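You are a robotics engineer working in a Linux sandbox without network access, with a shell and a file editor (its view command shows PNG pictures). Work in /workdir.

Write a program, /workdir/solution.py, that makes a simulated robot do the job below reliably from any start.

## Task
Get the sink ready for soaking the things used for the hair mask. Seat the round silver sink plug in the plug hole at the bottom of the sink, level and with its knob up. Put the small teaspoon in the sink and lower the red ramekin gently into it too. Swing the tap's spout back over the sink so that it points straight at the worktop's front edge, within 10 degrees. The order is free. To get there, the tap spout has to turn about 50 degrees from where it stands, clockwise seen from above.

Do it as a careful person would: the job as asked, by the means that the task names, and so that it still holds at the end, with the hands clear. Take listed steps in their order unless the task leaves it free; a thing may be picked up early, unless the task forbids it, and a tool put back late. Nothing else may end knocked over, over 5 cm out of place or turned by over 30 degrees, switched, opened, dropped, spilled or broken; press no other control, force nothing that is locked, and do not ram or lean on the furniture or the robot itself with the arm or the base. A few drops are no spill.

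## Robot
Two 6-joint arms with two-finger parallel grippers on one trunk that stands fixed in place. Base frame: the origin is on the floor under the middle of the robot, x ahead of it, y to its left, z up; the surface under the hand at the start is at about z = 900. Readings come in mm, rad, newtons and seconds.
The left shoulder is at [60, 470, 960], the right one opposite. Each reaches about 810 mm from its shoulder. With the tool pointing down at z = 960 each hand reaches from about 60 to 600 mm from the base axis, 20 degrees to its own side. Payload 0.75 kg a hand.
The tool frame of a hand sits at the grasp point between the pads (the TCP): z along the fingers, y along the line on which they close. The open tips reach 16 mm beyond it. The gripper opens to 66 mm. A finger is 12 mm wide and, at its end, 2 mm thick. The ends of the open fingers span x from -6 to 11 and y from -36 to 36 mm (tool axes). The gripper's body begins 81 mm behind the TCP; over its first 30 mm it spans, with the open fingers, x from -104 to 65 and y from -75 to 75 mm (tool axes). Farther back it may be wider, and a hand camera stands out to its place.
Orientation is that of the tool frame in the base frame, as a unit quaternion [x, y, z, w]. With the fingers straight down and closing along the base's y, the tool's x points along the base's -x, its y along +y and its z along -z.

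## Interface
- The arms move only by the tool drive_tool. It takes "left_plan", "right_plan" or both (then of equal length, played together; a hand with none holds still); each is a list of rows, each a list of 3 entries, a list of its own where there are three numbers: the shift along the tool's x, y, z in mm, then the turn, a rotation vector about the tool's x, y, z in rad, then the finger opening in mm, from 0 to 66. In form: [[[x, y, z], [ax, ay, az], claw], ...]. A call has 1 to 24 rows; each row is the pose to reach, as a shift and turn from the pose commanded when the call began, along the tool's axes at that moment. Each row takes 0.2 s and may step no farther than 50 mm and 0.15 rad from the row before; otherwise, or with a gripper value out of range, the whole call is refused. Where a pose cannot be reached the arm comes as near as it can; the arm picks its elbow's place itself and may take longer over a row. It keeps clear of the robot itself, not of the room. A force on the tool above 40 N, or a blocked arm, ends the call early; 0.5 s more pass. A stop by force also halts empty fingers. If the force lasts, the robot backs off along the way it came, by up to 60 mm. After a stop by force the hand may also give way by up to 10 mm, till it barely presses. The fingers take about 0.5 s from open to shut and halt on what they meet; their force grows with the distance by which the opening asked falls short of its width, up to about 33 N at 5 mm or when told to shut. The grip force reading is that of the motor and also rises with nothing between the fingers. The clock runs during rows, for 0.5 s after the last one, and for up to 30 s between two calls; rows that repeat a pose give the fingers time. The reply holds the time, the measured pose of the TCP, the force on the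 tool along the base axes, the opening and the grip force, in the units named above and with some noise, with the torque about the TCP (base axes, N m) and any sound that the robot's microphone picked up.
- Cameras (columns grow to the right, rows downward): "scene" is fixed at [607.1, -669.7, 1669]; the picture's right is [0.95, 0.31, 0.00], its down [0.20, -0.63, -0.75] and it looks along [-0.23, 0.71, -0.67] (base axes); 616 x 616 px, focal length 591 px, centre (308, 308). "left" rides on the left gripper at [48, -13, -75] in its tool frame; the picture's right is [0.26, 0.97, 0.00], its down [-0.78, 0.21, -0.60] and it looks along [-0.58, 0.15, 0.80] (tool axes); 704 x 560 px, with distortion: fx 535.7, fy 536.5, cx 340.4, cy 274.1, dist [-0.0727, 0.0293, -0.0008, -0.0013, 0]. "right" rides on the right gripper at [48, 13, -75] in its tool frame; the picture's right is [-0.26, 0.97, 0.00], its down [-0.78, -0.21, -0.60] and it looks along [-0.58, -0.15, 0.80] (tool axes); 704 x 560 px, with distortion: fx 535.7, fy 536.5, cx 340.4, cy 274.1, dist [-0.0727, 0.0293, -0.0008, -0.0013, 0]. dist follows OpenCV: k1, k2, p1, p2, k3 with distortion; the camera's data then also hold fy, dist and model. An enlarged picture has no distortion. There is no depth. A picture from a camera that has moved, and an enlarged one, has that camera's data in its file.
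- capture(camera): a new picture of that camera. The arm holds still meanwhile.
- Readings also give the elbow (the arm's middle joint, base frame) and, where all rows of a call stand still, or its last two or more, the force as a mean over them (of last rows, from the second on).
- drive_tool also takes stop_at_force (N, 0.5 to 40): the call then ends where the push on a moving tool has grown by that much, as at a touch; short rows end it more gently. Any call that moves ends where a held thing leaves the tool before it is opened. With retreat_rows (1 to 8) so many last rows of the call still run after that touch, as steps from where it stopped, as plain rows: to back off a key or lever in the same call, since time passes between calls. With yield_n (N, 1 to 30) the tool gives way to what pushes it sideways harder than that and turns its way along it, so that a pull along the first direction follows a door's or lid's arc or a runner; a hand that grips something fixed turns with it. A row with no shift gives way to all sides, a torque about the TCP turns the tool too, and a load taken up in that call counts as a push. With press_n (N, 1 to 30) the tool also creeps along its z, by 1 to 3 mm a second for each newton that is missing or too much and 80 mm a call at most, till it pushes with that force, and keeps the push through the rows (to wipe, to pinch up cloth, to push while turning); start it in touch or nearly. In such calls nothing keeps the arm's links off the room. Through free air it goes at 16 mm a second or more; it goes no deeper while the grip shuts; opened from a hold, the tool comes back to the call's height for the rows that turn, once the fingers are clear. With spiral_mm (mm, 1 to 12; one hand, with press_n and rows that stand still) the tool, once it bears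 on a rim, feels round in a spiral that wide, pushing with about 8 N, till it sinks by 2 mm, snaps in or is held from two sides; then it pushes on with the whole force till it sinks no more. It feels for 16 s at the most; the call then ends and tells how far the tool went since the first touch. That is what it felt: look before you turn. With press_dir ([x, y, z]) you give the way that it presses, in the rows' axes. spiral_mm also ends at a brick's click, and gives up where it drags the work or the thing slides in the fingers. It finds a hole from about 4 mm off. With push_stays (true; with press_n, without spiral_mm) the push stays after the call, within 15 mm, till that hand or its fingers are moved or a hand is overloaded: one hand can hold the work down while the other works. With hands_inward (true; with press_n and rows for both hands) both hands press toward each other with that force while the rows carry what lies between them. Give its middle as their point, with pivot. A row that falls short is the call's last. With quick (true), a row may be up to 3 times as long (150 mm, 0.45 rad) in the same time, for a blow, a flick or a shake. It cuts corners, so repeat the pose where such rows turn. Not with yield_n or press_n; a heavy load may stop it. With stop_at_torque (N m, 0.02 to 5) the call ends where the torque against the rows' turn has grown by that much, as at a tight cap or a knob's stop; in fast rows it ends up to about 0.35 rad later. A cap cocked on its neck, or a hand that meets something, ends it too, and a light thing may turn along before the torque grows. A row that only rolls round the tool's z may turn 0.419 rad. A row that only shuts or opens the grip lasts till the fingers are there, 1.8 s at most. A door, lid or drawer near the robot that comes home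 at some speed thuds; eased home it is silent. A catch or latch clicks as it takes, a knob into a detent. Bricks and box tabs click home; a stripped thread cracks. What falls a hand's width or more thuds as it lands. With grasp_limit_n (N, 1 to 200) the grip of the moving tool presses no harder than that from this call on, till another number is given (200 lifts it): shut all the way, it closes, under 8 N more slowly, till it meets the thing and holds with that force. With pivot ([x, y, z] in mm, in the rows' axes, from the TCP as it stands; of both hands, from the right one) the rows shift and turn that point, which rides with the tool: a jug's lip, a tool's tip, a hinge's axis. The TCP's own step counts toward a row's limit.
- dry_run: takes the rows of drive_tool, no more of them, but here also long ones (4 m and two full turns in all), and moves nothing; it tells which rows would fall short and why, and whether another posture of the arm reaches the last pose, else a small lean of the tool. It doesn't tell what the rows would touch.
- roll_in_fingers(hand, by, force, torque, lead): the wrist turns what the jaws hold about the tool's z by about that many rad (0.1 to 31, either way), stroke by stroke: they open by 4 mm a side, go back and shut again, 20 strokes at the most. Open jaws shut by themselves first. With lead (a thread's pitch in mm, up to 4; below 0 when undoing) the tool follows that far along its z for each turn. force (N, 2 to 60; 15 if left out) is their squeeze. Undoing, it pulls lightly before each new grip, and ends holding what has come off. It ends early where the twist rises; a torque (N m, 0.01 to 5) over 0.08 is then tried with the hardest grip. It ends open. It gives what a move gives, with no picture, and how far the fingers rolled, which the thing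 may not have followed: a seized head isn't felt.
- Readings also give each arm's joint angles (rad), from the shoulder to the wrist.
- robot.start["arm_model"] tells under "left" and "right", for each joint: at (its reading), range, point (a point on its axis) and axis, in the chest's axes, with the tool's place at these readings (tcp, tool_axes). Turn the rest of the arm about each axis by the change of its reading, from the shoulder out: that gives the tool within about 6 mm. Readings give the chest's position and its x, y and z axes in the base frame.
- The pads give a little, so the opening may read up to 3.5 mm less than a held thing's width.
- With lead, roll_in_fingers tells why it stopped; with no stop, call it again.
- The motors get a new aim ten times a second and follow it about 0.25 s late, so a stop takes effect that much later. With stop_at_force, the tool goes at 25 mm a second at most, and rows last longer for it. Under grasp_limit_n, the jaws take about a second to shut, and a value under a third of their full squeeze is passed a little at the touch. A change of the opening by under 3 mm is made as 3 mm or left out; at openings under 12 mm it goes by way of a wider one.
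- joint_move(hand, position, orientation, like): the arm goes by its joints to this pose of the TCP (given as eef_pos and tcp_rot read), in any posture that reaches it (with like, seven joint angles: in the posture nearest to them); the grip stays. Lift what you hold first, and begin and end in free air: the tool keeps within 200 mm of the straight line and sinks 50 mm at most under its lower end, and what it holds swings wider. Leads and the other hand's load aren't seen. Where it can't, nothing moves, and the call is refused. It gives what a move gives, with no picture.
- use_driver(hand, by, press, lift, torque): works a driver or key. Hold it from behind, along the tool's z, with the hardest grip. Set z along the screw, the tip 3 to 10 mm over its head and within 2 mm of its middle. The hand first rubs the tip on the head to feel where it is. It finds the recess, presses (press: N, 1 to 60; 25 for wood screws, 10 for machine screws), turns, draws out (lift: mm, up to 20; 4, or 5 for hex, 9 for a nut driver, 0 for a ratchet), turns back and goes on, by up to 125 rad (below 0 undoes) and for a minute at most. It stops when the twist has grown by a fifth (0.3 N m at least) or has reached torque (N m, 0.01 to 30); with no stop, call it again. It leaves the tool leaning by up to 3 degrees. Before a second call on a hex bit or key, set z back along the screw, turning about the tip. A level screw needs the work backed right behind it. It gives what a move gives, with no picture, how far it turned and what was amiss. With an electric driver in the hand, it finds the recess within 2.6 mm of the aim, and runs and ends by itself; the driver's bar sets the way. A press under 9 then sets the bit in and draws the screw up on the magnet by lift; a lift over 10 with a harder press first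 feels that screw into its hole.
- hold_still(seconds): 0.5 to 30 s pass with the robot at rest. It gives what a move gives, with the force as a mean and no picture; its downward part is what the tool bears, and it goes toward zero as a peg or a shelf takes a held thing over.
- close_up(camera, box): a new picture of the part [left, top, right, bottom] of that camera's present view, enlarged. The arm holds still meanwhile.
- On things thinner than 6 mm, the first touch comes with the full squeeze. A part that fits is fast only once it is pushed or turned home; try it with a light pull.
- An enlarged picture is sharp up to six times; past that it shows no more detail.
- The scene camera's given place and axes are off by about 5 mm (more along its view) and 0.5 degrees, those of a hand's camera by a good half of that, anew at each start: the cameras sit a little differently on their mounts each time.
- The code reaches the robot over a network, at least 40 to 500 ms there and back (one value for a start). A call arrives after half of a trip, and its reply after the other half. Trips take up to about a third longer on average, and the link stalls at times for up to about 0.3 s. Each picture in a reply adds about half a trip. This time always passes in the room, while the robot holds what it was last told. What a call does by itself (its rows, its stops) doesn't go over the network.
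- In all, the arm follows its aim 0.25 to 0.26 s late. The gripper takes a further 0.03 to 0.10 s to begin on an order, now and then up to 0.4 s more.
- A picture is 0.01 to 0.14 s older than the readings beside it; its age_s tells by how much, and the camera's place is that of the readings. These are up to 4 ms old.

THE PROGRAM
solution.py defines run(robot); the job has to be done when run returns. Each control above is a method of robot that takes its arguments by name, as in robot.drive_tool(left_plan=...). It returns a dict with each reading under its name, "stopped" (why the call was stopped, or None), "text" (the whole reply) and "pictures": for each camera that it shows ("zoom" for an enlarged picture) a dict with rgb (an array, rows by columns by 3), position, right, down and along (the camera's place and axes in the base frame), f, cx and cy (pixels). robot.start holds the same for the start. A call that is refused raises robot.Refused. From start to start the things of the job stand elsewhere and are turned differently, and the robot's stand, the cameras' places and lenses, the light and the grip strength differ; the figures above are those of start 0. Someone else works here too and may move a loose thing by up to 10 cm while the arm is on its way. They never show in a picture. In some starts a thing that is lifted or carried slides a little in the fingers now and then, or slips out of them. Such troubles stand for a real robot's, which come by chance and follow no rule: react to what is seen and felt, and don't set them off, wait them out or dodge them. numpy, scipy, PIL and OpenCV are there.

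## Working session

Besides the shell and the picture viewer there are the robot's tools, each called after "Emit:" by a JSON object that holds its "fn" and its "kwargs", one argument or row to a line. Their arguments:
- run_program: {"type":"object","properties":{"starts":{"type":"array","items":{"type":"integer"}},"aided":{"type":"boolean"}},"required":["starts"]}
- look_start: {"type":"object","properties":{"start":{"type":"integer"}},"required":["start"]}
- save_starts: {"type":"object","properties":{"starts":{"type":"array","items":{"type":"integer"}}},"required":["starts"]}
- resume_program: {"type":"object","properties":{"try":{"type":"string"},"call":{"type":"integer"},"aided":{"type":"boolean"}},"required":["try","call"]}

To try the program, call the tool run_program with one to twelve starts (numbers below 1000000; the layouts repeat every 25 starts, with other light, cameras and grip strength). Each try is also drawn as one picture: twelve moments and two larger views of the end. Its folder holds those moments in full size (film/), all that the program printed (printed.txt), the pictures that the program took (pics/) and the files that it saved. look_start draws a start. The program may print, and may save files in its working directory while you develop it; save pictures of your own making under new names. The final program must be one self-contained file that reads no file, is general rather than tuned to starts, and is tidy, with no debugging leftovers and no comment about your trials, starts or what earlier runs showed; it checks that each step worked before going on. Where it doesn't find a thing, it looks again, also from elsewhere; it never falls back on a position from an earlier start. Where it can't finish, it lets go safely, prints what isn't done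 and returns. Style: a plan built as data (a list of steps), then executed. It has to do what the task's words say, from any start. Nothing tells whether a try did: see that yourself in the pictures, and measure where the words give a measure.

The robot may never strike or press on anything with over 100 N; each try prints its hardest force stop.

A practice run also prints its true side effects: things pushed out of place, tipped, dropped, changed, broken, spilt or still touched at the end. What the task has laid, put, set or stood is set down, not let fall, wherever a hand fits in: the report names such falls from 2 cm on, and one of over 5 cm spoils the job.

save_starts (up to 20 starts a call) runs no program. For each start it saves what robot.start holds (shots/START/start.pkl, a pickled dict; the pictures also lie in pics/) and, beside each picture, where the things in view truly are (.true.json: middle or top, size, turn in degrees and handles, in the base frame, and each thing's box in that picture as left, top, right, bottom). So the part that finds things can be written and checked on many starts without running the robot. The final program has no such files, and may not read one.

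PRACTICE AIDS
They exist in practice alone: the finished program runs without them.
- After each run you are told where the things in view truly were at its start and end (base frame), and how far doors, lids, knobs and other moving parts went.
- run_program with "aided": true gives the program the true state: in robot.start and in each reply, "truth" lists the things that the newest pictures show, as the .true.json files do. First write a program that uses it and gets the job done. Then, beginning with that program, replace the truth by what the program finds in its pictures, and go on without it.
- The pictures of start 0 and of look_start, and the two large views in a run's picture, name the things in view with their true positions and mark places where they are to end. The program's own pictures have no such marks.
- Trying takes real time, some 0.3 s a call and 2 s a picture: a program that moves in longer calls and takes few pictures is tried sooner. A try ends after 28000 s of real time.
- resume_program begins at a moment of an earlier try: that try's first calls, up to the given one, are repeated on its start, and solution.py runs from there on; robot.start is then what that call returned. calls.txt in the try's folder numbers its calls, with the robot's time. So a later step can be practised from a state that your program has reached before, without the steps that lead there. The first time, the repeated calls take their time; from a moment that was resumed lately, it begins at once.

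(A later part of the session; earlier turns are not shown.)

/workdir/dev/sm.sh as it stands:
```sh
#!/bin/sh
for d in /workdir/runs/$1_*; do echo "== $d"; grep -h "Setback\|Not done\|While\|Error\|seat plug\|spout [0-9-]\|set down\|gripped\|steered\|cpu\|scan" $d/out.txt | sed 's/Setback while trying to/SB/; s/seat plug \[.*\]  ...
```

Emit:
{"fn": "run_program", "kwargs": {
  "starts": [36,39,17,19,20,21,22,23,24,13]
}}

```text
start 36: the program ran to its end; ended at 238 s after 171 calls; force stops 0; side effects: none; picture: runs/018_start36/film.png
truly, at the start (base frame, mm): plug middle [278.0, 232.0, 913.0], turned -98.0 degrees; kitchen sink plug hole top [575.0, 278.0, 730.0], turned -90.0 degrees; teaspoon middle [296.0, 393.0, 907.0], turned 79.0 degrees; sink bowl middle [547.0, 278.0, 742.0], turned -90.0 degrees; ramekin middle [306.0, -49.0, 923.0], turned 43.0 degrees; tap spout middle [730.0, 218.0, 1172.0], turned to 50.0 degrees (shut 0.0, open 60.0); dish brush middle [420.0, 625.0, 920.0], turned 2.0 degrees; ramekin middle [550.0, -375.0, 923.0], turned -90.0 degrees; silicone spatula middle [518.0, -590.0, 906.0], turned -87.0 degrees; kitchen scale tare button middle [523.0, -281.0, 919.0], slid to -0.0 (shut 0.0, open 2.0); egg bowl middle [675.0, -490.0, 934.0], turned -90.0 degrees; egg middle [680.0, -469.0, 927.0], turned 84.0 degrees; egg middle [680.0, -510.0, 928.0], turned -83.0 degrees; sponge middle [650.0, 615.0, 916.0]
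truly, at the end (base frame, mm): plug middle [574.0, 280.0, 744.0], turned -66.0 degrees; kitchen sink plug hole top [575.0, 278.0, 730.0], turned -90.0 degrees; teaspoon middle [496.0, 378.0, 737.0], turned 176.0 degrees; sink bowl middle [547.0, 278.0, 742.0], turned -90.0 degrees; ramekin middle [483.0, 167.0, 753.0], turned 73.0 degrees; tap spout middle [702.0, 280.0, 1172.0], turned to -1.4 degrees (shut 0.0, open 60.0); dish brush middle [420.0, 625.0, 920.0], turned 2.0 degrees; ramekin middle [550.0, -375.0, 923.0], turned -90.0 degrees; silicone spatula middle [518.0, -590.0, 906.0], turned -87.0 degrees; kitchen scale tare button middle [523.0, -281.0, 919.0], slid to -0.0 (shut 0.0, open 2.0); egg bowl middle [675.0, -490.0, 934.0], turned -90.0 degrees; egg middle [680.0, -469.0, 927.0], turned 84.0 degrees; egg middle [680.0, -510.0, 928.0], turned -83.0 degrees; sponge middle [650.0, 615.0, 916.0]
truly, parts that move: tap spout turns from 0 (shut) to 60 (open) degrees: 50 at the start, -1.5 to 50 on the way, -1.4 at the end; kitchen scale tare button slides from 0 (shut) to 2 (open) mm: -0 at the start, -0 to -0 on the way, -0 at the end; tap lever turns from 0 (shut) to 40 (open) degrees: 0 at the start, 0 to 0 on the way, 0 at the end

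start 39: the program ran to its end; ended at 221 s after 179 calls; force stops 0; side effects: none; picture: runs/018_start39/film.png
truly, at the start (base frame, mm): plug middle [285.0, 225.0, 913.0], turned 61.0 degrees; kitchen sink plug hole top [575.0, 328.0, 730.0], turned -90.0 degrees; teaspoon middle [296.0, 387.0, 907.0], turned -92.0 degrees; sink bowl middle [547.0, 328.0, 742.0], turned -90.0 degrees; ramekin middle [276.0, 4.0, 923.0], turned 59.0 degrees; tap spout middle [730.0, 268.0, 1172.0], turned to 50.0 degrees (shut 0.0, open 60.0); dish brush middle [420.0, 675.0, 920.0], turned 2.0 degrees; silicone spatula middle [518.0, -540.0, 906.0], turned -87.0 degrees; ramekin middle [550.0, -325.0, 923.0], turned -90.0 degrees; kitchen scale tare button middle [523.0, -231.0, 919.0], slid to -0.0 (shut 0.0, open 2.0); spoon middle [585.0, -645.0, 909.0], turned -82.0 degrees; egg bowl middle [675.0, -440.0, 934.0], turned -90.0 degrees; egg middle [680.0, -460.0, 928.0], turned -83.0 degrees; egg middle [680.0, -419.0, 927.0], turned 84.0 degrees
truly, at the end (base frame, mm): plug middle [575.0, 329.0, 743.0], turned 91.0 degrees; kitchen sink plug hole top [575.0, 328.0, 730.0], turned -90.0 degrees; teaspoon middle [481.0, 427.0, 737.0], turned 2.0 degrees; sink bowl middle [547.0, 328.0, 742.0], turned -90.0 degrees; ramekin middle [482.0, 214.0, 753.0], turned 130.0 degrees; tap spout middle [702.0, 330.0, 1172.0], turned to -1.3 degrees (shut 0.0, open 60.0); dish brush middle [420.0, 675.0, 920.0], turned 2.0 degrees; silicone spatula middle [518.0, -540.0, 906.0], turned -87.0 degrees; ramekin middle [550.0, -325.0, 923.0], turned -90.0 degrees; kitchen scale tare button middle [523.0, -231.0, 919.0], slid to -0.0 (shut 0.0, open 2.0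); spoon middle [585.0, -645.0, 909.0], turned -82.0 degrees; egg bowl middle [675.0, -440.0, 934.0], turned -90.0 degrees; egg middle [680.0, -460.0, 928.0], turned -83.0 degrees; egg middle [680.0, -419.0, 927.0], turned 84.0 degrees
truly, parts that move: tap spout turns from 0 (shut) to 60 (open) degrees: 50 at the start, -1.4 to 50 on the way, -1.3 at the end; kitchen scale tare button slides from 0 (shut) to 2 (open) mm: -0 at the start, -0 to -0 on the way, -0 at the end; tap lever turns from 0 (shut) to 40 (open) degrees: 0 at the start, 0 to 0 on the way, 0 at the end; kettle lid turns from 0 (shut) to 82 (open) degrees: -0 at the start, -0 to -0 on the way, -0 at the end

start 17: the program ran to its end; ended at 347 s after 229 calls; force stops 0; side effects: none; picture: runs/018_start17/film.png
truly, at the start (base frame, mm): plug middle [258.0, 39.0, 913.0], turned -178.0 degrees; kitchen sink plug hole top [575.0, 228.0, 730.0], turned -90.0 degrees; teaspoon middle [288.0, 318.0, 907.0], turned -80.0 degrees; sink bowl middle [547.0, 228.0, 742.0], turned -90.0 degrees; ramekin middle [371.0, -97.0, 923.0], turned -24.0 degrees; tap spout middle [730.0, 168.0, 1172.0], turned to 50.0 degrees (shut 0.0, open 60.0); dish brush middle [420.0, 575.0, 920.0], turned 2.0 degrees; ramekin middle [550.0, -425.0, 923.0], turned -90.0 degrees; kitchen scale tare button middle [523.0, -331.0, 919.0], slid to -0.0 (shut 0.0, open 2.0); silicone spatula middle [518.0, -640.0, 906.0], turned -87.0 degrees; sponge middle [650.0, 565.0, 916.0]; kitchen scale middle [605.0, -270.0, 909.0], turned -86.0 degrees; egg bowl middle [675.0, -540.0, 934.0], turned -90.0 degrees; egg middle [680.0, -519.0, 927.0], turned 84.0 degrees
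truly, at the end (base frame, mm): plug middle [577.0, 228.0, 744.0], turned -139.0 degrees; kitchen sink plug hole top [575.0, 228.0, 730.0], turned -90.0 degrees; teaspoon middle [487.0, 325.0, 737.0], turned 0.0 degrees; sink bowl middle [547.0, 228.0, 742.0], turned -90.0 degrees; ramekin middle [485.0, 118.0, 753.0], turned -1.0 degrees; tap spout middle [702.0, 232.0, 1172.0], turned to -2.8 degrees (shut 0.0, open 60.0); dish brush middle [420.0, 575.0, 920.0], turned 2.0 degrees; ramekin middle [550.0, -425.0, 923.0], turned -90.0 degrees; kitchen scale tare button middle [523.0, -331.0, 919.0], slid to -0.0 (shut 0.0, open 2.0); silicone spatula middle [518.0, -640.0, 906.0], turned -87.0 degrees; sponge middle [650.0, 565.0, 916.0]; kitchen scale middle [605.0, -270.0, 909.0], turned -86.0 degrees; egg bowl middle [675.0, -540.0, 934.0], turned -90.0 degrees; egg middle [680.0, -519.0, 927.0], turned 84.0 degrees
truly, parts that move: tap spout turns from 0 (shut) to 60 (open) degrees: 50 at the start, -2.8 to 50 on the way, -2.8 at the end; kitchen scale tare button slides from 0 (shut) to 2 (open) mm: -0 at the start, -0 to -0 on the way, -0 at the end; tap lever turns from 0 (shut) to 40 (open) degrees: 0 at the start, 0 to 0 on the way, 0 at the end; top left kitchen unit drawer slides from 0 (shut) to 475 (open) mm: 0 at the start, 0 to 0 on the way, 0 at the end; kettle switch turns from 0 (shut) to 14 (open) degrees: 0 at the start, 0 to 0 on the way, 0 at the end

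start 19: the program ran to its end; ended at 318 s after 217 calls; force stops 0; side effects: none; picture: runs/018_start19/film.png
truly, at the start (base frame, mm): plug middle [286.0, 50.0, 913.0], turned 97.0 degrees; kitchen sink plug hole top [575.0, 228.0, 730.0], turned -90.0 degrees; teaspoon middle [249.0, 231.0, 907.0], turned -80.0 degrees; sink bowl middle [547.0, 228.0, 742.0], turned -90.0 degrees; ramekin middle [349.0, -158.0, 923.0], turned 5.0 degrees; tap spout middle [730.0, 168.0, 1172.0], turned to 50.0 degrees (shut 0.0, open 60.0); dish brush middle [420.0, 575.0, 920.0], turned 2.0 degrees; ramekin middle [550.0, -425.0, 923.0], turned -90.0 degrees; kitchen scale tare button middle [523.0, -331.0, 919.0], slid to -0.0 (shut 0.0, open 2.0); silicone spatula middle [518.0, -640.0, 906.0], turned -87.0 degrees; sponge middle [650.0, 565.0, 916.0]; kitchen scale middle [605.0, -270.0, 909.0], turned -86.0 degrees; egg bowl middle [675.0, -540.0, 934.0], turned -90.0 degrees; egg middle [680.0, -519.0, 927.0], turned 84.0 degrees
truly, at the end (base frame, mm): plug middle [575.0, 229.0, 744.0], turned 128.0 degrees; kitchen sink plug hole top [575.0, 228.0, 730.0], turned -90.0 degrees; teaspoon middle [484.0, 326.0, 737.0], turned 3.0 degrees; sink bowl middle [547.0, 228.0, 742.0], turned -90.0 degrees; ramekin middle [487.0, 111.0, 753.0], turned -14.0 degrees; tap spout middle [702.0, 227.0, 1172.0], turned to 0.7 degrees (shut 0.0, open 60.0); dish brush middle [420.0, 575.0, 920.0], turned 2.0 degrees; ramekin middle [550.0, -425.0, 923.0], turned -90.0 degrees; kitchen scale tare button middle [523.0, -331.0, 919.0], slid to -0.0 (shut 0.0, open 2.0); silicone spatula middle [518.0, -640.0, 906.0], turned -87.0 degrees; sponge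 middle [650.0, 565.0, 916.0]; kitchen scale middle [605.0, -270.0, 909.0], turned -86.0 degrees; egg bowl middle [675.0, -540.0, 934.0], turned -90.0 degrees; egg middle [680.0, -519.0, 927.0], turned 84.0 degrees
truly, parts that move: tap spout turns from 0 (shut) to 60 (open) degrees: 50 at the start, 0.6 to 50 on the way, 0.7 at the end; kitchen scale tare button slides from 0 (shut) to 2 (open) mm: -0 at the start, -0 to -0 on the way, -0 at the end; tap lever turns from 0 (shut) to 40 (open) degrees: 0 at the start, 0 to 0 on the way, 0 at the end; top left kitchen unit drawer slides from 0 (shut) to 475 (open) mm: 0 at the start, 0 to 0 on the way, 0 at the end

start 20: the program ran to its end; ended at 306 s after 247 calls; force stops 0; side effects: none; picture: runs/018_start20/film.png
truly, at the start (base frame, mm): plug middle [280.0, 64.0, 913.0], turned -31.0 degrees; kitchen sink plug hole top [575.0, 278.0, 730.0], turned -90.0 degrees; teaspoon middle [275.0, 292.0, 907.0], turned 127.0 degrees; sink bowl middle [547.0, 278.0, 742.0], turned -90.0 degrees; ramekin middle [356.0, -111.0, 923.0], turned -157.0 degrees; tap spout middle [730.0, 218.0, 1172.0], turned to 50.0 degrees (shut 0.0, open 60.0); dish brush middle [420.0, 625.0, 920.0], turned 2.0 degrees; ramekin middle [550.0, -375.0, 923.0], turned -90.0 degrees; silicone spatula middle [518.0, -590.0, 906.0], turned -87.0 degrees; kitchen scale tare button middle [523.0, -281.0, 919.0], slid to -0.0 (shut 0.0, open 2.0); top left kitchen unit drawer middle [478.0, -372.0, 770.0], slid to 0.0 (shut 0.0, open 475.0); egg bowl middle [675.0, -490.0, 934.0], turned -90.0 degrees; egg middle [680.0, -469.0, 927.0], turned 84.0 degrees; egg middle [680.0, -510.0, 928.0], turned -83.0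 degrees; sponge middle [650.0, 615.0, 916.0]
truly, at the end (base frame, mm): plug middle [576.0, 280.0, 744.0], turned 12.0 degrees; kitchen sink plug hole top [575.0, 278.0, 730.0], turned -90.0 degrees; sink bowl middle [547.0, 278.0, 742.0], turned -90.0 degrees; ramekin middle [488.0, 167.0, 753.0], turned -126.0 degrees; tap spout middle [702.0, 280.0, 1172.0], turned to -1.8 degrees (shut 0.0, open 60.0); ramekin middle [550.0, -375.0, 923.0], turned -90.0 degrees; silicone spatula middle [518.0, -590.0, 906.0], turned -87.0 degrees; kitchen scale tare button middle [523.0, -281.0, 919.0], slid to -0.0 (shut 0.0, open 2.0); top left kitchen unit drawer middle [478.0, -372.0, 770.0], slid to 0.0 (shut 0.0, open 475.0); egg bowl middle [675.0, -490.0, 934.0], turned -90.0 degrees; egg middle [680.0, -469.0, 927.0], turned 84.0 degrees; egg middle [680.0, -510.0, 928.0], turned -83.0 degrees
truly, parts that move: tap spout turns from 0 (shut) to 60 (open) degrees: 50 at the start, -1.8 to 50 on the way, -1.8 at the end; kitchen scale tare button slides from 0 (shut) to 2 (open) mm: -0 at the start, -0 to -0 on the way, -0 at the end; top left kitchen unit drawer slides from 0 (shut) to 475 (open) mm: 0 at the start, 0 to 0 on the way, 0 at the end; tap lever turns from 0 (shut) to 40 (open) degrees: 0 at the start, 0 to 0 on the way, 0 at the end; second left kitchen unit drawer slides from 0 (shut) to 475 (open) mm: 0 at the start, 0 to 0 on the way, 0 at the end; right kitchen unit sink cupboard door turns from 0 (shut) to 94 (open) degrees: 0 at the start, 0 to 0 on the way, 0 at the end; kettle lid turns from 0 (shut) to 82 (open) degrees: -0 at the start, -0 to -0 on the way, -0 at the end

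start 21: the program ran to its end; ended at 215 s after 164 calls; force stops 0; side effects: none; picture: runs/018_start21/film.png
truly, at the start (base frame, mm): plug middle [272.0, 171.0, 913.0], turned 134.0 degrees; kitchen sink plug hole top [575.0, 278.0, 730.0], turned -90.0 degrees; teaspoon middle [275.0, 412.0, 907.0], turned -50.0 degrees; sink bowl middle [547.0, 278.0, 742.0], turned -90.0 degrees; ramekin middle [283.0, -31.0, 923.0], turned 13.0 degrees; tap spout middle [730.0, 218.0, 1172.0], turned to 50.0 degrees (shut 0.0, open 60.0); dish brush middle [420.0, 625.0, 920.0], turned 2.0 degrees; ramekin middle [550.0, -375.0, 923.0], turned -90.0 degrees; silicone spatula middle [518.0, -590.0, 906.0], turned -87.0 degrees; top left kitchen unit drawer middle [478.0, -372.0, 770.0], slid to 0.0 (shut 0.0, open 475.0); egg bowl middle [675.0, -490.0, 934.0], turned -90.0 degrees; egg middle [680.0, -469.0, 927.0], turned 84.0 degrees; egg middle [680.0, -510.0, 928.0], turned -83.0 degrees
truly, at the end (base frame, mm): plug middle [575.0, 279.0, 744.0], turned 163.0 degrees; kitchen sink plug hole top [575.0, 278.0, 730.0], turned -90.0 degrees; teaspoon middle [487.0, 368.0, 737.0], turned 5.0 degrees; sink bowl middle [547.0, 278.0, 742.0], turned -90.0 degrees; ramekin middle [487.0, 158.0, 753.0], turned 47.0 degrees; tap spout middle [702.0, 275.0, 1172.0], turned to 1.9 degrees (shut 0.0, open 60.0); ramekin middle [550.0, -375.0, 923.0], turned -90.0 degrees; silicone spatula middle [518.0, -590.0, 906.0], turned -87.0 degrees; kitchen scale tare button middle [523.0, -281.0, 919.0], slid to -0.0 (shut 0.0, open 2.0); top left kitchen unit drawer middle [478.0, -372.0, 770.0], slid to 0.0 (shut 0.0, open 475.0); egg bowl middle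 [675.0, -490.0, 934.0], turned -90.0 degrees; egg middle [680.0, -469.0, 927.0], turned 84.0 degrees; egg middle [680.0, -510.0, 928.0], turned -83.0 degrees
truly, parts that move: tap spout turns from 0 (shut) to 60 (open) degrees: 50 at the start, 1.9 to 50 on the way, 1.9 at the end; top left kitchen unit drawer slides from 0 (shut) to 475 (open) mm: 0 at the start, 0 to 0 on the way, 0 at the end; tap lever turns from 0 (shut) to 40 (open) degrees: 0 at the start, 0 to 0 on the way, 0 at the end; kitchen scale tare button slides from 0 (shut) to 2 (open) mm: -0 at the start, -0 to -0 on the way, -0 at the end; left kitchen unit sink cupboard door turns from 0 (shut) to 94 (open) degrees: 0 at the start, 0 to 0 on the way, 0 at the end; right kitchen unit sink cupboard door turns from 0 (shut) to 94 (open) degrees: 0 at the start, 0 to 0 on the way, 0 at the end; kettle lid turns from 0 (shut) to 82 (open) degrees: -0 at the start, -0 to -0 on the way, -0 at the end

start 22: the program ran to its end; ended at 220 s after 178 calls; force stops 0; side effects: none; picture: runs/018_start22/film.png
truly, at the start (base frame, mm): plug middle [277.0, 256.0, 913.0], turned -179.0 degrees; kitchen sink plug hole top [575.0, 278.0, 730.0], turned -90.0 degrees; teaspoon middle [278.0, 392.0, 907.0], turned -50.0 degrees; sink bowl middle [547.0, 278.0, 742.0], turned -90.0 degrees; ramekin middle [350.0, -57.0, 923.0], turned -169.0 degrees; tap spout middle [730.0, 218.0, 1172.0], turned to 50.0 degrees (shut 0.0, open 60.0); dish brush middle [420.0, 625.0, 920.0], turned 2.0 degrees; ramekin middle [550.0, -375.0, 923.0], turned -90.0 degrees; silicone spatula middle [518.0, -590.0, 906.0], turned -87.0 degrees; kitchen scale tare button middle [523.0, -281.0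, 919.0], slid to -0.0 (shut 0.0, open 2.0); egg bowl middle [675.0, -490.0, 934.0], turned -90.0 degrees; egg middle [680.0, -469.0, 927.0], turned 84.0 degrees; egg middle [680.0, -510.0, 928.0], turned -83.0 degrees
truly, at the end (base frame, mm): plug middle [575.0, 277.0, 743.0], turned -158.0 degrees; kitchen sink plug hole top [575.0, 278.0, 730.0], turned -90.0 degrees; teaspoon middle [487.0, 368.0, 737.0], turned 9.0 degrees; sink bowl middle [547.0, 278.0, 742.0], turned -90.0 degrees; ramekin middle [490.0, 157.0, 753.0], turned -161.0 degrees; tap spout middle [702.0, 274.0, 1172.0], turned to 2.6 degrees (shut 0.0, open 60.0); dish brush middle [420.0, 625.0, 920.0], turned 2.0 degrees; ramekin middle [550.0, -375.0, 923.0], turned -90.0 degrees; silicone spatula middle [518.0, -590.0, 906.0], turned -87.0 degrees; kitchen scale tare button middle [523.0, -281.0, 919.0], slid to -0.0 (shut 0.0, open 2.0); egg bowl middle [675.0, -490.0, 934.0], turned -90.0 degrees; egg middle [680.0, -469.0, 927.0], turned 84.0 degrees; egg middle [680.0, -510.0, 928.0], turned -83.0 degrees
truly, parts that move: tap spout turns from 0 (shut) to 60 (open) degrees: 50 at the start, 2.6 to 50 on the way, 2.6 at the end; kitchen scale tare button slides from 0 (shut) to 2 (open) mm: -0 at the start, -0 to -0 on the way, -0 at the end; tap lever turns from 0 (shut) to 40 (open) degrees: 0 at the start, 0 to 0 on the way, 0 at the end

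start 23: the program ran to its end; ended at 219 s after 171 calls; force stops 0; side effects: none; picture: runs/018_start23/film.png
truly, at the start (base frame, mm): plug middle [267.0, 117.0, 913.0], turned 136.0 degrees; kitchen sink plug hole top [575.0, 278.0, 730.0], turned -90.0 degrees; teaspoon middle [269.0, 348.0, 907.0], turned 121.0 degrees; sink bowl middle [547.0, 278.0, 742.0], turned -90.0 degrees; ramekin middle [291.0, -76.0, 923.0], turned 141.0 degrees; tap spout middle [730.0, 218.0, 1172.0], turned to 50.0 degrees (shut 0.0, open 60.0); dish brush middle [420.0, 625.0, 920.0], turned 2.0 degrees; ramekin middle [550.0, -375.0, 923.0], turned -90.0 degrees; silicone spatula middle [518.0, -590.0, 906.0], turned -87.0 degrees; kitchen scale tare button middle [523.0, -281.0, 919.0], slid to -0.0 (shut 0.0, open 2.0); egg bowl middle [675.0, -490.0, 934.0], turned -90.0 degrees; egg middle [680.0, -469.0, 927.0], turned 84.0 degrees; egg middle [680.0, -510.0, 928.0], turned -83.0 degrees; sponge middle [650.0, 615.0, 916.0]
truly, at the end (base frame, mm): plug middle [575.0, 277.0, 744.0], turned 171.0 degrees; kitchen sink plug hole top [575.0, 278.0, 730.0], turned -90.0 degrees; teaspoon middle [500.0, 372.0, 737.0], turned -173.0 degrees; sink bowl middle [547.0, 278.0, 742.0], turned -90.0 degrees; ramekin middle [488.0, 159.0, 753.0], turned 176.0 degrees; tap spout middle [702.0, 275.0, 1172.0], turned to 2.3 degrees (shut 0.0, open 60.0); dish brush middle [420.0, 625.0, 920.0], turned 2.0 degrees; ramekin middle [550.0, -375.0, 923.0], turned -90.0 degrees; silicone spatula middle [518.0, -590.0, 906.0], turned -87.0 degrees; kitchen scale tare button middle [523.0, -281.0, 919.0], slid to -0.0 (shut 0.0, open 2.0); egg bowl middle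 [675.0, -490.0, 934.0], turned -90.0 degrees; egg middle [680.0, -469.0, 927.0], turned 84.0 degrees; egg middle [680.0, -510.0, 928.0], turned -83.0 degrees
truly, parts that move: tap spout turns from 0 (shut) to 60 (open) degrees: 50 at the start, 2.3 to 50 on the way, 2.3 at the end; kitchen scale tare button slides from 0 (shut) to 2 (open) mm: -0 at the start, -0 to -0 on the way, -0 at the end; tap lever turns from 0 (shut) to 40 (open) degrees: 0 at the start, 0 to 0 on the way, 0 at the end

start 24: the program ran to its end; ended at 282 s after 219 calls; force stops 0; side effects: none; picture: runs/018_start24/film.png
truly, at the start (base frame, mm): plug middle [265.0, 125.0, 913.0], turned -117.0 degrees; kitchen sink plug hole top [575.0, 278.0, 730.0], turned -90.0 degrees; teaspoon middle [266.0, 321.0, 907.0], turned -94.0 degrees; sink bowl middle [547.0, 278.0, 742.0], turned -90.0 degrees; ramekin middle [317.0, -124.0, 923.0], turned -92.0 degrees; tap spout middle [730.0, 218.0, 1172.0], turned to 50.0 degrees (shut 0.0, open 60.0); dish brush middle [420.0, 625.0, 920.0], turned 2.0 degrees; ramekin middle [550.0, -375.0, 923.0], turned -90.0 degrees; silicone spatula middle [518.0, -590.0, 906.0], turned -87.0 degrees; kitchen scale tare button middle [523.0, -281.0, 919.0], slid to -0.0 (shut 0.0, open 2.0); egg bowl middle [675.0, -490.0, 934.0], turned -90.0 degrees; egg middle [680.0, -469.0, 927.0], turned 84.0 degrees; egg middle [680.0, -510.0, 928.0], turned -83.0 degrees
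truly, at the end (base frame, mm): plug middle [575.0, 279.0, 743.0], turned -80.0 degrees; kitchen sink plug hole top [575.0, 278.0, 730.0], turned -90.0 degrees; teaspoon middle [490.0, 374.0, 737.0], turned 4.0 degrees; sink bowl middle [547.0, 278.0, 742.0], turned -90.0 degrees; ramekin middle [485.0, 161.0, 753.0], turned -109.0 degrees; tap spout middle [702.0, 276.0, 1172.0], turned to 1.3 degrees (shut 0.0, open 60.0); dish brush middle [420.0, 625.0, 920.0], turned 2.0 degrees; ramekin middle [550.0, -375.0, 923.0], turned -90.0 degrees; silicone spatula middle [518.0, -590.0, 906.0], turned -87.0 degrees; kitchen scale tare button middle [523.0, -281.0, 919.0], slid to -0.0 (shut 0.0, open 2.0); egg bowl middle [675.0, -490.0, 934.0], turned -90.0 degrees; egg middle [680.0, -469.0, 927.0], turned 84.0 degrees; egg middle [680.0, -510.0, 928.0], turned -83.0 degrees
truly, parts that move: tap spout turns from 0 (shut) to 60 (open) degrees: 50 at the start, 1.3 to 50 on the way, 1.3 at the end; kitchen scale tare button slides from 0 (shut) to 2 (open) mm: -0 at the start, -0 to -0 on the way, -0 at the end; tap lever turns from 0 (shut) to 40 (open) degrees: 0 at the start, 0 to 0 on the way, 0 at the end

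start 13: the program ran to its end; ended at 300 s after 242 calls; force stops 0; side effects: teaspoon was dropped, not set down; teaspoon was let fall 17 cm into its place; picture: runs/018_start13/film.png
truly, at the start (base frame, mm): plug middle [268.0, 195.0, 913.0], turned 140.0 degrees; kitchen sink plug hole top [575.0, 228.0, 730.0], turned -90.0 degrees; teaspoon middle [280.0, 405.0, 907.0], turned 111.0 degrees; sink bowl middle [547.0, 228.0, 742.0], turned -90.0 degrees; ramekin middle [274.0, 72.0, 923.0], turned -100.0 degrees; tap spout middle [730.0, 168.0, 1172.0], turned to 50.0 degrees (shut 0.0, open 60.0); dish brush middle [420.0, 575.0, 920.0], turned 2.0 degrees; ramekin middle [550.0, -425.0, 923.0], turned -90.0 degrees; kitchen scale tare button middle [523.0, -331.0, 919.0], slid to -0.0 (shut 0.0, open 2.0); silicone spatula middle [518.0, -640.0, 906.0], turned -87.0 degrees; top left kitchen unit drawer middle [478.0, -422.0, 770.0], slid to 0.0 (shut 0.0, open 475.0); sponge middle [650.0, 565.0, 916.0]; kitchen scale middle [605.0, -270.0, 909.0], turned -86.0 degrees; egg bowl middle [675.0, -540.0, 934.0], turned -90.0 degrees; egg middle [680.0, -519.0, 927.0], turned 84.0 degrees
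truly, at the end (base frame, mm): plug middle [575.0, 229.0, 743.0], turned 165.0 degrees; kitchen sink plug hole top [575.0, 228.0, 730.0], turned -90.0 degrees; teaspoon middle [474.0, 373.0, 738.0], turned -135.0 degrees; sink bowl middle [547.0, 228.0, 742.0], turned -90.0 degrees; ramekin middle [491.0, 114.0, 753.0], turned -23.0 degrees; tap spout middle [702.0, 230.0, 1172.0], turned to -1.4 degrees (shut 0.0, open 60.0); ramekin middle [550.0, -425.0, 923.0], turned -90.0 degrees; kitchen scale tare button middle [523.0, -331.0, 919.0], slid to -0.0 (shut 0.0, open 2.0); silicone spatula middle [518.0, -640.0, 906.0], turned -87.0 degrees; top left kitchen unit drawer middle [478.0, -422.0, 770.0], slid to 0.0 (shut 0.0, open 475.0); kitchen scale middle [605.0, -270.0, 909.0], turned -86.0 degrees; egg bowl middle [675.0, -540.0, 934.0], turned -90.0 degrees; egg middle [680.0, -519.0, 927.0], turned 84.0 degrees
truly, parts that move: tap spout turns from 0 (shut) to 60 (open) degrees: 50 at the start, -1.4 to 50 on the way, -1.4 at the end; kitchen scale tare button slides from 0 (shut) to 2 (open) mm: -0 at the start, -0 to -0 on the way, -0 at the end; top left kitchen unit drawer slides from 0 (shut) to 475 (open) mm: 0 at the start, 0 to 0 on the way, 0 at the end; tap lever turns from 0 (shut) to 40 (open) degrees: 0 at the start, 0 to 0 on the way, 0 at the end; second left kitchen unit drawer slides from 0 (shut) to 475 (open) mm: 0 at the start, 0 to 0 on the way, 0 at the end; right kitchen unit sink cupboard door turns from 0 (shut) to 94 (open) degrees: 0 at the start, 0 to 0 on the way, 0 at the end; kettle lid turns from 0 (shut) to 82 (open) degrees: -0 at the start, -0 to -0 on the way, -0 at the end; kettle switch turns from 0 (shut) to 14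 (open) degrees: 0 at the start, 0 to 0 on the way, 0 at the end
```

```bash
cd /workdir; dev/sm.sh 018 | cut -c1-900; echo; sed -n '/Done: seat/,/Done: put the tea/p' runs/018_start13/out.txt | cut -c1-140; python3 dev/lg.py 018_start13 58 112
```

```text
== /workdir/runs/018_start13
[32] gripped 19.6 [0.5 0.6 0.1];[42] steered [-0.2 -0.3 12.8];[54] set down [ 0.9 -0.5 -0.6] 19.5;[60] seat 0.90 rim [0.5 0.5 0. ] 0.87;[82] gripped 5.3 [ 0.7 -0.2  0.6];[85] SB put the teaspoon in the sink: it slipped out of the fingers;[93] SB put the teaspoon in the sink: the teaspoon is not where it was;[111] SB put the teaspoon in the sink: the teaspoon is not where it was;[129] SB put the teaspoon in the sink: the teaspoon is not where it was;[136] SB put the teaspoon in the sink: the teaspoon is not where it was;[177] SB put the teaspoon in the sink: no support was felt;[191] gripped 4.3 [ 2.  -0.5 -0.4];[201] steered [-0.3 -0.3 12.7];[210] set down [ 2.9 -2.   0.5] 4.1;[220] seat 0.93 rim [0.5 0.5 0. ] 0.88;[223] spout 50.8 0.90;[241] spout -1.5 0.85;[242] Not done: put the teaspoon in the sink;[242] cpu 28;
== /workdir/runs/018_start17
[32] gripped 18.8 [ 1.3  0.3 -1.9];[41] steered [-0.7  0.6 13. ];[55] set down [ 3.6 -3.  -2.6] 18.8;[61] seat 0.90 rim [ 2.5 -0.5  0. ] 0.86;[67] SB put the teaspoon in the sink: the teaspoon is not where it was;[94] gripped 5.1 [-0.4  1.2 -1.6];[105] steered [-1.5  1.4 10.7];[114] set down [-0.8  0.8 -1.7] 5.1;[134] gripped 4.8 [-0.5 -1.2 -1.5];[143] steered [-0.7  0.  12.7];[156] set down [ 0.4 -0.1 -2.1] 4.4;[175] gripped 5.5 [-0.4 -1.5  4.2];[185] steered [-1.   1.4 11.9];[198] set down [ 3.9 -1.2  0.3] 5.5;[208] seat 0.90 rim [ 2.  -0.5  0. ] 0.86;[211] spout 51.1 0.86;[228] spout -2.1 0.78;[229] cpu 17;
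== /workdir/runs/018_start19
[32] gripped 19.6 [ 0.8 -0.8  0.4];[43] steered [-0.4  1.4 11.6];[52] set down [2.  0.2 0.4] 19.3;[58] seat 0.91 rim [-0.5  2.   0. ] 0.87;[89] gripped 5.0 [1.3 1.1 4.3];[100] steered [-2.3  1.4 10.3];[108] set down [0.5 0.4 1.9] 5.0;[129] gripped 4.5 [-0.5  1.3  1. ];[138] steered [-0.1  0.5 13.2];[152] set down [ 0.8  1.5 -2.5] 4.5;[166] gripped 4.5 [-0.9  0.3  0.2];[175] steered [-0.9  0.7 12.4];[186] set down [ 2.9 -2.9  2. ] 4.5;[196] seat 0.90 rim [-0.5  1.5  0. ] 0.85;[199] spout 49.0 0.89;[216] spout 0.2 0.84;[217] cpu 16;
== /workdir/runs/018_start20
[32] gripped 18.9 [ 0.3  0.8 -2.7];[42] steered [-0.6  1.2 13. ];[52] set down [2.6 1.  2.2] 18.9;[58] seat 0.89 rim [0.5 2.  0. ] 0.87;[86] gripped 5.3 [ 0.4 -0.1  0.4];[97] steered [-2.   0.7 11.3];[108] set down [ 0.5  0.7 -1.6] 4.8;[128] gripped 5.5 [ 0.5 -0.1 -1. ];[138] steered [-0.3 -0.2 11.9];[150] set down [1.7 1.  0. ] 4.6;[165] gripped 6.7 [-0.4 -0.2  0.9];[168] SB lower the red ramekin into the sink: it slipped out of the fingers;[192] gripped 5.1 [ 0.1 -0.9  1. ];[204] steered [-0.4  0.4 11.9];[216] set down [ 2.1 -1.1  2.9] 4.6;[226] seat 0.90 rim [0.5 2.5 0. ] 0.88;[229] spout 50.8 0.89;[246] spout -2.2 0.86;[247] cpu 19;
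== /workdir/runs/018_start21
[30] gripped 19.0 [-0.6  0.5  0.6];[40] steered [-1.3  1.6 11.1];[48] set down [1.8 0.1 2.4] 18.8;[54] seat 0.88 rim [0.  0.5 0. ] 0.88;[77] gripped 5.2 [-0.1  0.3 -1.7];[87] steered [-3.2  0.3 11.6];[96] set down [-0.4 -1.4  1.2] 5.2;[114] gripped 5.6 [-0.7  0.2 -0.6];[124] steered [ 0.4 -0.1 11.9];[133] set down [ 0.8 -0.8  2.6] 5.6;[143] seat 0.89 rim [0.  0.5 0. ] 0.89;[146] spout 49.1 0.87;[163] spout 0.9 0.91;[164] cpu 14;
== /workdir/runs/018_start22
[32] gripped 19.0 [-0.6  0.3 -0.2];[42] steered [-2.3  1.5 11.2];[53] set down [ 1.7 -0.6 -0.4] 19.0;[59] seat 0.88 rim [-0.5 -0.5  0. ] 0.83;[83] gripped 5.4 [ 0.8  1.2 -1.7];[93] steered [-0.8 -0.1 11.9];[101] set down [-1.1 -1.2  1.8] 5.1;[126] gripped 4.1 [-0.9  0.5 -0.3];[137] steered [-0.1  0.1 10.5];[147] set down [ 3.3 -2.4  6.5] 4.1;[157] seat 0.87 rim [-0.5 -0.5  0. ] 0.83;[160] spout 48.6 0.83;[177] spout 0.8 0.81;[178] cpu 14;
== /workdir/runs/018_start23
[29] gripped 19.4 [0.1 0.4 0.1];[39] steered [-2.1  0.6 12.3];[49] set down [ 1.6 -0.9  1. ] 19.0;[55] seat 0.87 rim [ 0.  -1.5  0. ] 0.84;[78] gripped 5.1 [ 1.1  1.  -0.3];[88] steered [-2.1  1.1 13.3];[98] set down [-0.5  0.3  1.3] 5.1;[116] gripped 5.1 [ 1.1 -1.3  1.8];[126] steered [-1.9  1.4 10.6];[140] set down [ 5.1 -3.5  3.3] 5.1;[150] seat 0.86 rim [-0.5 -1.5  0. ] 0.83;[153] spout 48.8 0.87;[170] spout 1.2 0.85;[171] cpu 14;
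== /workdir/runs/018_start24
[31] gripped 19.4 [-0.9 -0.1  0.4];[41] steered [-1.4  0.9 12.4];[53] set down [ 2.5 -0.3  0. ] 19.4;[59] seat 0.89 rim [0.  0.5 0. ] 0.89;[89] gripped 5.3 [ 0.4  1.1 -1.5];[100] steered [-1.8  0.7 11.7];[108] set down [ 0.2 -0.4  2. ] 5.3;[132] gripped 4.2 [ 0.6 -0.1  1.8];[142] steered [-0.9 -0.3 12.2];[151] set down [-0.1  0.6 -1. ] 4.2;[168] gripped 5.3 [-2.  -0.4 -1.9];[177] steered [ 0.3 -0.2 12.3];[188] set down [ 1.2 -1.  -1. ] 5.3;[198] seat 0.90 rim [0.  0.5 0. ] 0.90;[201] spout 50.1 0.91;[218] spout 1.0 0.90;[219] cpu 16;
== /workdir/runs/018_start36
[30] gripped 19.5 [-0.4 -0.1  0.9];[41] steered [-0.3  0.6 11.9];[50] set down [ 1.5 -0.3  0.8] 19.2;[56] seat 0.85 rim [-1.   2.5  0. ] 0.83;[79] gripped 5.3 [-0.4  1.3 -0.1];[90] steered [-2.1  0.  10.5];[99] set down [-1.2 -0.6  0.8] 5.3;[118] gripped 5.3 [0.4 0.1 0.8];[128] steered [-0.3  0.1 12.1];[140] set down [ 2.8 -0.4 -1. ] 5.0;[150] seat 0.86 rim [-1.  2.  0.] 0.82;[153] spout 50.8 0.82;[170] spout -0.5 0.81;[171] cpu 15;
== /workdir/runs/018_start39
[35] gripped 18.9 [-0.2  0.9 -0.9];[46] steered [-2.2  0.2 11.3];[56] set down [ 1.  -0.3 -1.4] 18.9;[62] seat 0.87 rim [-0.5  0.5  0. ] 0.85;[92] gripped 4.7 [-0.5  1.2  1.6];[103] steered [-0.4  0.2 12.6];[110] set down [-2.3  0.5  4. ] 4.9;[129] gripped 4.9 [-0.4 -1.1  2.2];[139] steered [-0.8  0.1 12.1];[148] set down [ 1.3 -0.9  3.7] 4.7;[158] seat 0.88 rim [-0.5  0.5  0. ] 0.87;[161] spout 50.4 0.88;[178] spout -0.7 0.83;[179] cpu 15;

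[60] Done: seat the plug in the plug hole
[63] confirm teaspoon [283.86 400.04 901.54   0.01  -0.01   1.97] 0.84
[63] grasp left [-50.   0.]
[66] near teaspoon [280.78 399.25 899.47   0.01  -0.01   1.99] 0.91
[68] near teaspoon [280.51 400.19 899.45  -0.01  -0.02   1.99] 0.92
[82] gripped 5.3 [ 0.7 -0.2  0.6]
[82] spot [-75.  95.   0.] 5.0 43
[85] Setback while trying to put the teaspoon in the sink: it slipped out of the fingers
[90] confirm teaspoon [325.86 333.59 899.88   0.01   0.     4.73] 0.62
[90] grasp left [-62.   0.]
[93] near teaspoon [322.26 306.   899.97  -0.     0.     4.79] 0.35
[93] Setback while trying to put the teaspoon in the sink: the teaspoon is not where it was
[97] confirm teaspoon [324.78 275.46 900.23  -0.    -0.01   4.74] 0.58
[106] survey [('teaspoon', array([ 223.1, -354.5,  900. ,    0. ,    0. ,    4.7]), 0.64)]
[108] confirm teaspoon [ 225.26 -292.87  902.09    0.04    0.01    1.61] 0.68
[108] grasp right [45.  0.]
[111] near teaspoon [ 232.49 -261.01  900.06    0.05    0.      1.58] 0.43
[111] Setback while trying to put the teaspoon in the sink: the teaspoon is not where it was
[115] confirm teaspoon [ 212.1  -362.55  900.86    0.01   -0.02    1.55] 0.58
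[124] survey [('teaspoon', array([ 223.1, -354.8,  900. ,    0. ,    0. ,    4.7]), 0.62)]
[126] confirm teaspoon [ 232.37 -284.44  899.62   -0.01   -0.      1.58] 0.65
[126] grasp right [43.  0.]
[129] near teaspoon [ 213.45 -313.17  897.74   -0.01    0.03    1.42] 0.37
[129] Setback while trying to put the teaspoon in the sink: the teaspoon is not where it was
[133] confirm teaspoon [ 186.32 -255.36  897.59    0.01   -0.      1.59] 0.77
[133] grasp right [31.  0.]
[136] near teaspoon [ 202.64 -224.86  899.54   -0.05   -0.03    1.52] 0.45
[136] Setback while trying to put the teaspoon in the sink: the teaspoon is not where it was
[140] confirm teaspoon [ 184.97 -327.21  900.76    0.04    0.01    4.74] 0.55
[149] survey [('teaspoon', array([204.9, 172.8, 900. ,   0. ,   0. ,   4.7]), 0.59)]
[151] confirm teaspoon [166.41 227.19 899.85   0.    -0.02   1.65] 0.83
[151] grasp left [-19.   0.]
[153] near teaspoon [166.6  226.08 898.41  -0.01  -0.02   1.66] 0.66
[177] Setback while trying to put the teaspoon in the sink: no support was felt
[183] confirm red ramekin [269.17  66.97 908.6   -0.01   0.02  -0.  ] 0.98
[183] grasp left [0. 0.]
[185] near red ramekin [272.18  63.46 901.18  -0.05   0.01  -0.  ] 0.99
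[187] near red ramekin [271.38  61.47 899.32  -0.07   0.04   0.  ] 0.76
[191] gripped 4.3 [ 2.  -0.5 -0.4]
[191] spot [ -90. -115.    0.] 5.0 46
[201] steered [-0.3 -0.3 12.7]
[210] set down [ 2.9 -2.   0.5] 4.1
[216] confirm red ramekin [490.74 110.77 737.82  -0.02  -0.    -0.  ] 0.99
[216] Done: lower the red ramekin into the sink
[220] seat plug [577.18 225.37 729.68  -0.02  -0.01   0.  ] 0.93 rim [0.5 0.5 0. ] 0.88
[220] Done: see that the plug is still seated
[223] spout 50.8 [ -5.23   0.79 -13.88  -0.02  -0.04   4.03] 0.90
[226] spout grip 19.5 [-1.9  1.2  0.2]
[227] swing [44.8 45.4] 19.5 [ 1.1 -1.4 -0.8] [ 8.2 -4.7  4.3]
[228] swing [38.8 39.6] 19.5 [ 1.7 -2.  -2.2] [-1.1  1.5  0.3]
[229] swing [32.8 34.1] 19.5 [ 3.  -2.9 -2.5] [ 21.7 -12.   10. ]
[230] swing [26.8 27.5] 19.5 [ 2.3 -1.5 -2.7] [ 23.  -12.2  13.3]
[231] swing [20.8 21.7] 19.3 [ 2.4 -2.3 -3. ] [ 22.9 -11.4  12.1]
[232] swing [14.8 15.5] 19.0 [ 2.8 -1.4 -3. ] [ 24.1 -11.5  12.6]
[233] swing [8.8 9.7] 18.8 [ 2.7 -2.4 -3.1] [ 23.6 -11.4  11.7]
[234] swing [2.8 3.6] 18.3 [ 2.5 -2.4 -3.2] [ 24.2 -11.5  12. ]
[235] swing [-0.8  1.2] 18.3 [ 1.4 -6.5 -3.2] [ 18.1 -10.2   8.4]
[236] swing [-2.   0.9] 18.2 [ 0.4 -9.4 -3.3] [ 16.7 -10.4   7.9]
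[241] spout -1.5 [-2.78 13.02 -1.39 -0.05 -0.    3.14] 0.85
[241] Done: swing the spout straight
[242] Done: take the hands clear
[242] Not done: put the teaspoon in the sink
[242] cpu 28
58 l 3 d [0. 0. 0.] g 66 | at [562.3 235.7 794.5] y-25 t18 F [16 -7 -8] op 65.7 
59 l 5 d [-15.8   7.7   7.2] g 66 | at [547.9 243.4 813.7] y-25 t1 F [-22  11   0] op 65.7 
60 capture {'camera': 'left'}
61 l 8 d [  1.6  -2.1 173.3] g 66 | at [543.7 244.2 969.7] y-25 t2 F [-8  3 -8] op 65.7 
62 l 16 d [-354.1  127.4   72.5] g 66 | at [ 216.4  426.  1062. ] y-16 t0 F [ 9 -5  6] op 65.7 
63 capture {'camera': 'left'}
64 l 12 d [ 20.1 -74.7 -72.6] g 66 | at [284.3 396.9 990.5] y-67 t0 F [-7  4 -2] op 65.7 
65 l 2 d [  0.4   0.1 -40. ] g 66 | at [287.7 395.3 954.3] y-67 t1 F [3 1 7] op 65.7 
66 capture {'camera': 'left'}
67 l 1 d [-4.4 -1.6 -6.3] g 66 | at [283.5 394.4 946.9] y-66 t0 F [4 0 6] op 65.7 
68 capture {'camera': 'left'}
69 l 3 d [0. 0. 0.] g 24 | at [283.  394.6 945.4] y-66 t0 F [ 1 -2  4] op 23.7 
70 l 1 d [-0.   0.1 -4. ] g 24 | at [283.2 394.3 943.4] y-66 t0 F [2 0 8] op 23.7 
71 l 1 d [-0.1  0.2 -4. ] g 24 | at [282.5 393.6 939.8] y-66 t1 F [2 0 8] op 23.7 
72 l 1 d [ 0.3  0.7 -4. ] g 24 | at [282.3 394.5 935. ] y-66 t1 F [ 0 -2  7] op 23.7 
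73 l 1 d [ 0.4  0.1 -4. ] g 24 | at [283.2 394.6 931.8] y-66 t1 F [ 1 -2  8] op 23.7 
74 l 1 d [-0.1  0.1 -3.9] g 24 | at [283.5 394.5 927.1] y-66 t1 F [ 1 -1  8] op 23.7 
75 l 1 d [ 0.  0. -2.] g 24 | at [283.8 394.5 925.5] y-66 t1 F [ 1 -2  7] op 23.7 
76 l 1 d [ 0.  0. -2.] g 24 | at [284.  394.5 923.1] y-66 t1 F [ 1 -1  8] op 23.7 
77 l 1 d [ 0.  0. -2.] g 24 | at [283.8 394.5 920.6] y-66 t1 F [1 0 8] op 23.7 
78 l 1 d [ 0.  0. -2.] g 24 | at [284.2 394.4 918.7] y-66 t1 F [1 0 7] op 23.7 
79 l 1 d [ 0.  0. -2.] g 24 | at [284.4 394.3 917.6] y-66 t1 F [ 0 -1  8] op 23.7 
80 l 1 d [ 0.  0. -2.] g 24 | at [284.4 394.6 916.5] y-66 t1 F [ 3  0 19] op 23.9 
81 l 1 d [2.4 0.5 4.7] g 24 | at [284.1 394.5 916.6] y-66 t1 F [-10   2  -2] op 23.7 
82 l 3 d [0. 0. 0.] g 0 | at [283.6 394.5 916.5] y-66 t0 F [-3  0  3] op 5.3 
83 l 4 d [ 0.6 -0.4 35. ] g 0 | at [282.5 396.1 944.4] y-66 t1 F [  0   0 -11] op 5.3 
84 l 1 d [ 0.1 -0.1  7.1] g 0 | at [281.8 396.4 952.4] y-66 t1 F [  2  -2 -11] op 5.3 
85 l 16 d [201.6 121.   -1.1] g 0 | at [436.3 346.7 958.2] y-17 t0 F [-3  1 -1] op 0.0 stopped in row 11 (left hand): the held thing left the tool; the comma
86 l 3 d [0. 0. 0.] g 20 | at [436.1 346.5 958.2] y-17 t0 F [1 0 0] op 20.0 
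87 l 6 d [ 1.7 -0.7 50. ] g 20 | at [435.9 347.2 997.5] y-17 t2 F [ 0  0 -9] op 20.0 
88 l 3 d [0. 0. 0.] g 66 | at [436.5 347.1 999.7] y-17 t2 F [ 6 -2 -2] op 65.8 
89 l 10 d [-219.8   75.9   50.9] g 66 | at [ 219.5  420.4 1062.3] y-18 t0 F [ 8 -5  6] op 65.8 
90 capture {'camera': 'left'}
91 l 16 d [ -47.9 -132.1  -72.7] g 66 | at [322.7 334.4 990.9] y-89 t0 F [-10   6  -4] op 65.8 
92 l 2 d [  0.8  -0.1 -41.6] g 66 | at [326.9 330.  955.1] y-89 t1 F [ 2 -1  6] op 65.8 
93 capture {'camera': 'left'}
94 l 6 d [-0.4 -0.6 50. ] g 66 | at [323.  334.  991.2] y-89 t1 F [  0  -1 -10] op 65.8 
95 l 3 d [0. 0. 0.] g 66 | at [323.2 333.9 991.7] y-89 t1 F [ 0  0 -9] op 65.8 
96 l 14 d [-56.5 -36.3  63.5] g 66 | at [ 265.5  364.  1059.4] y-28 t1 F [ 3 -2 -5] op 65.8 
97 capture {'camera': 'left'}
98 l 7 d [-17.3 109.9  95.8] g 66 | at [ 295.   470.5 1157.7] y-0 t0 F [ -9  -2 -14] op 65.8 
99 capture {'camera': 'scene'}
100 close_up {'camera': 'scene', 'box': [57, 395, 222, 561]}
101 close_up {'camera': 'scene', 'box': [145, 355, 311, 520]}
102 close_up {'camera': 'scene', 'box': [226, 321, 387, 482]}
103 close_up {'camera': 'scene', 'box': [299, 289, 452, 441]}
104 close_up {'camera': 'scene', 'box': [368, 265, 511, 407]}
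105 close_up {'camera': 'scene', 'box': [284, 247, 427, 390]}
106 close_up {'camera': 'scene', 'box': [338, 230, 473, 366]}
107 r 8 d [-151.8  -14.1  -96.9] g 66 | at [ 169.8 -393.4 1062.7] y35 t0 F [7 3 7] op 65.9 
108 capture {'camera': 'right'}
109 r 13 d [-54.  103.  -73.2] g 66 | at [ 224.2 -293.4  988.5] y-268 t1 F [-6 -8 -3] op 65.9 
110 r 2 d [  0.4   0.  -39.4] g 66 | at [ 227.  -289.3  953.2] y-268 t1 F [2 0 6] op 65.9 
111 capture {'camera': 'right'}
112 r 6 d [-0.1  1.2 50. ] g 66 | at [ 224.1 -292.7  994.9] y-268 t1 F [-1  2 -8] op 65.9 
```

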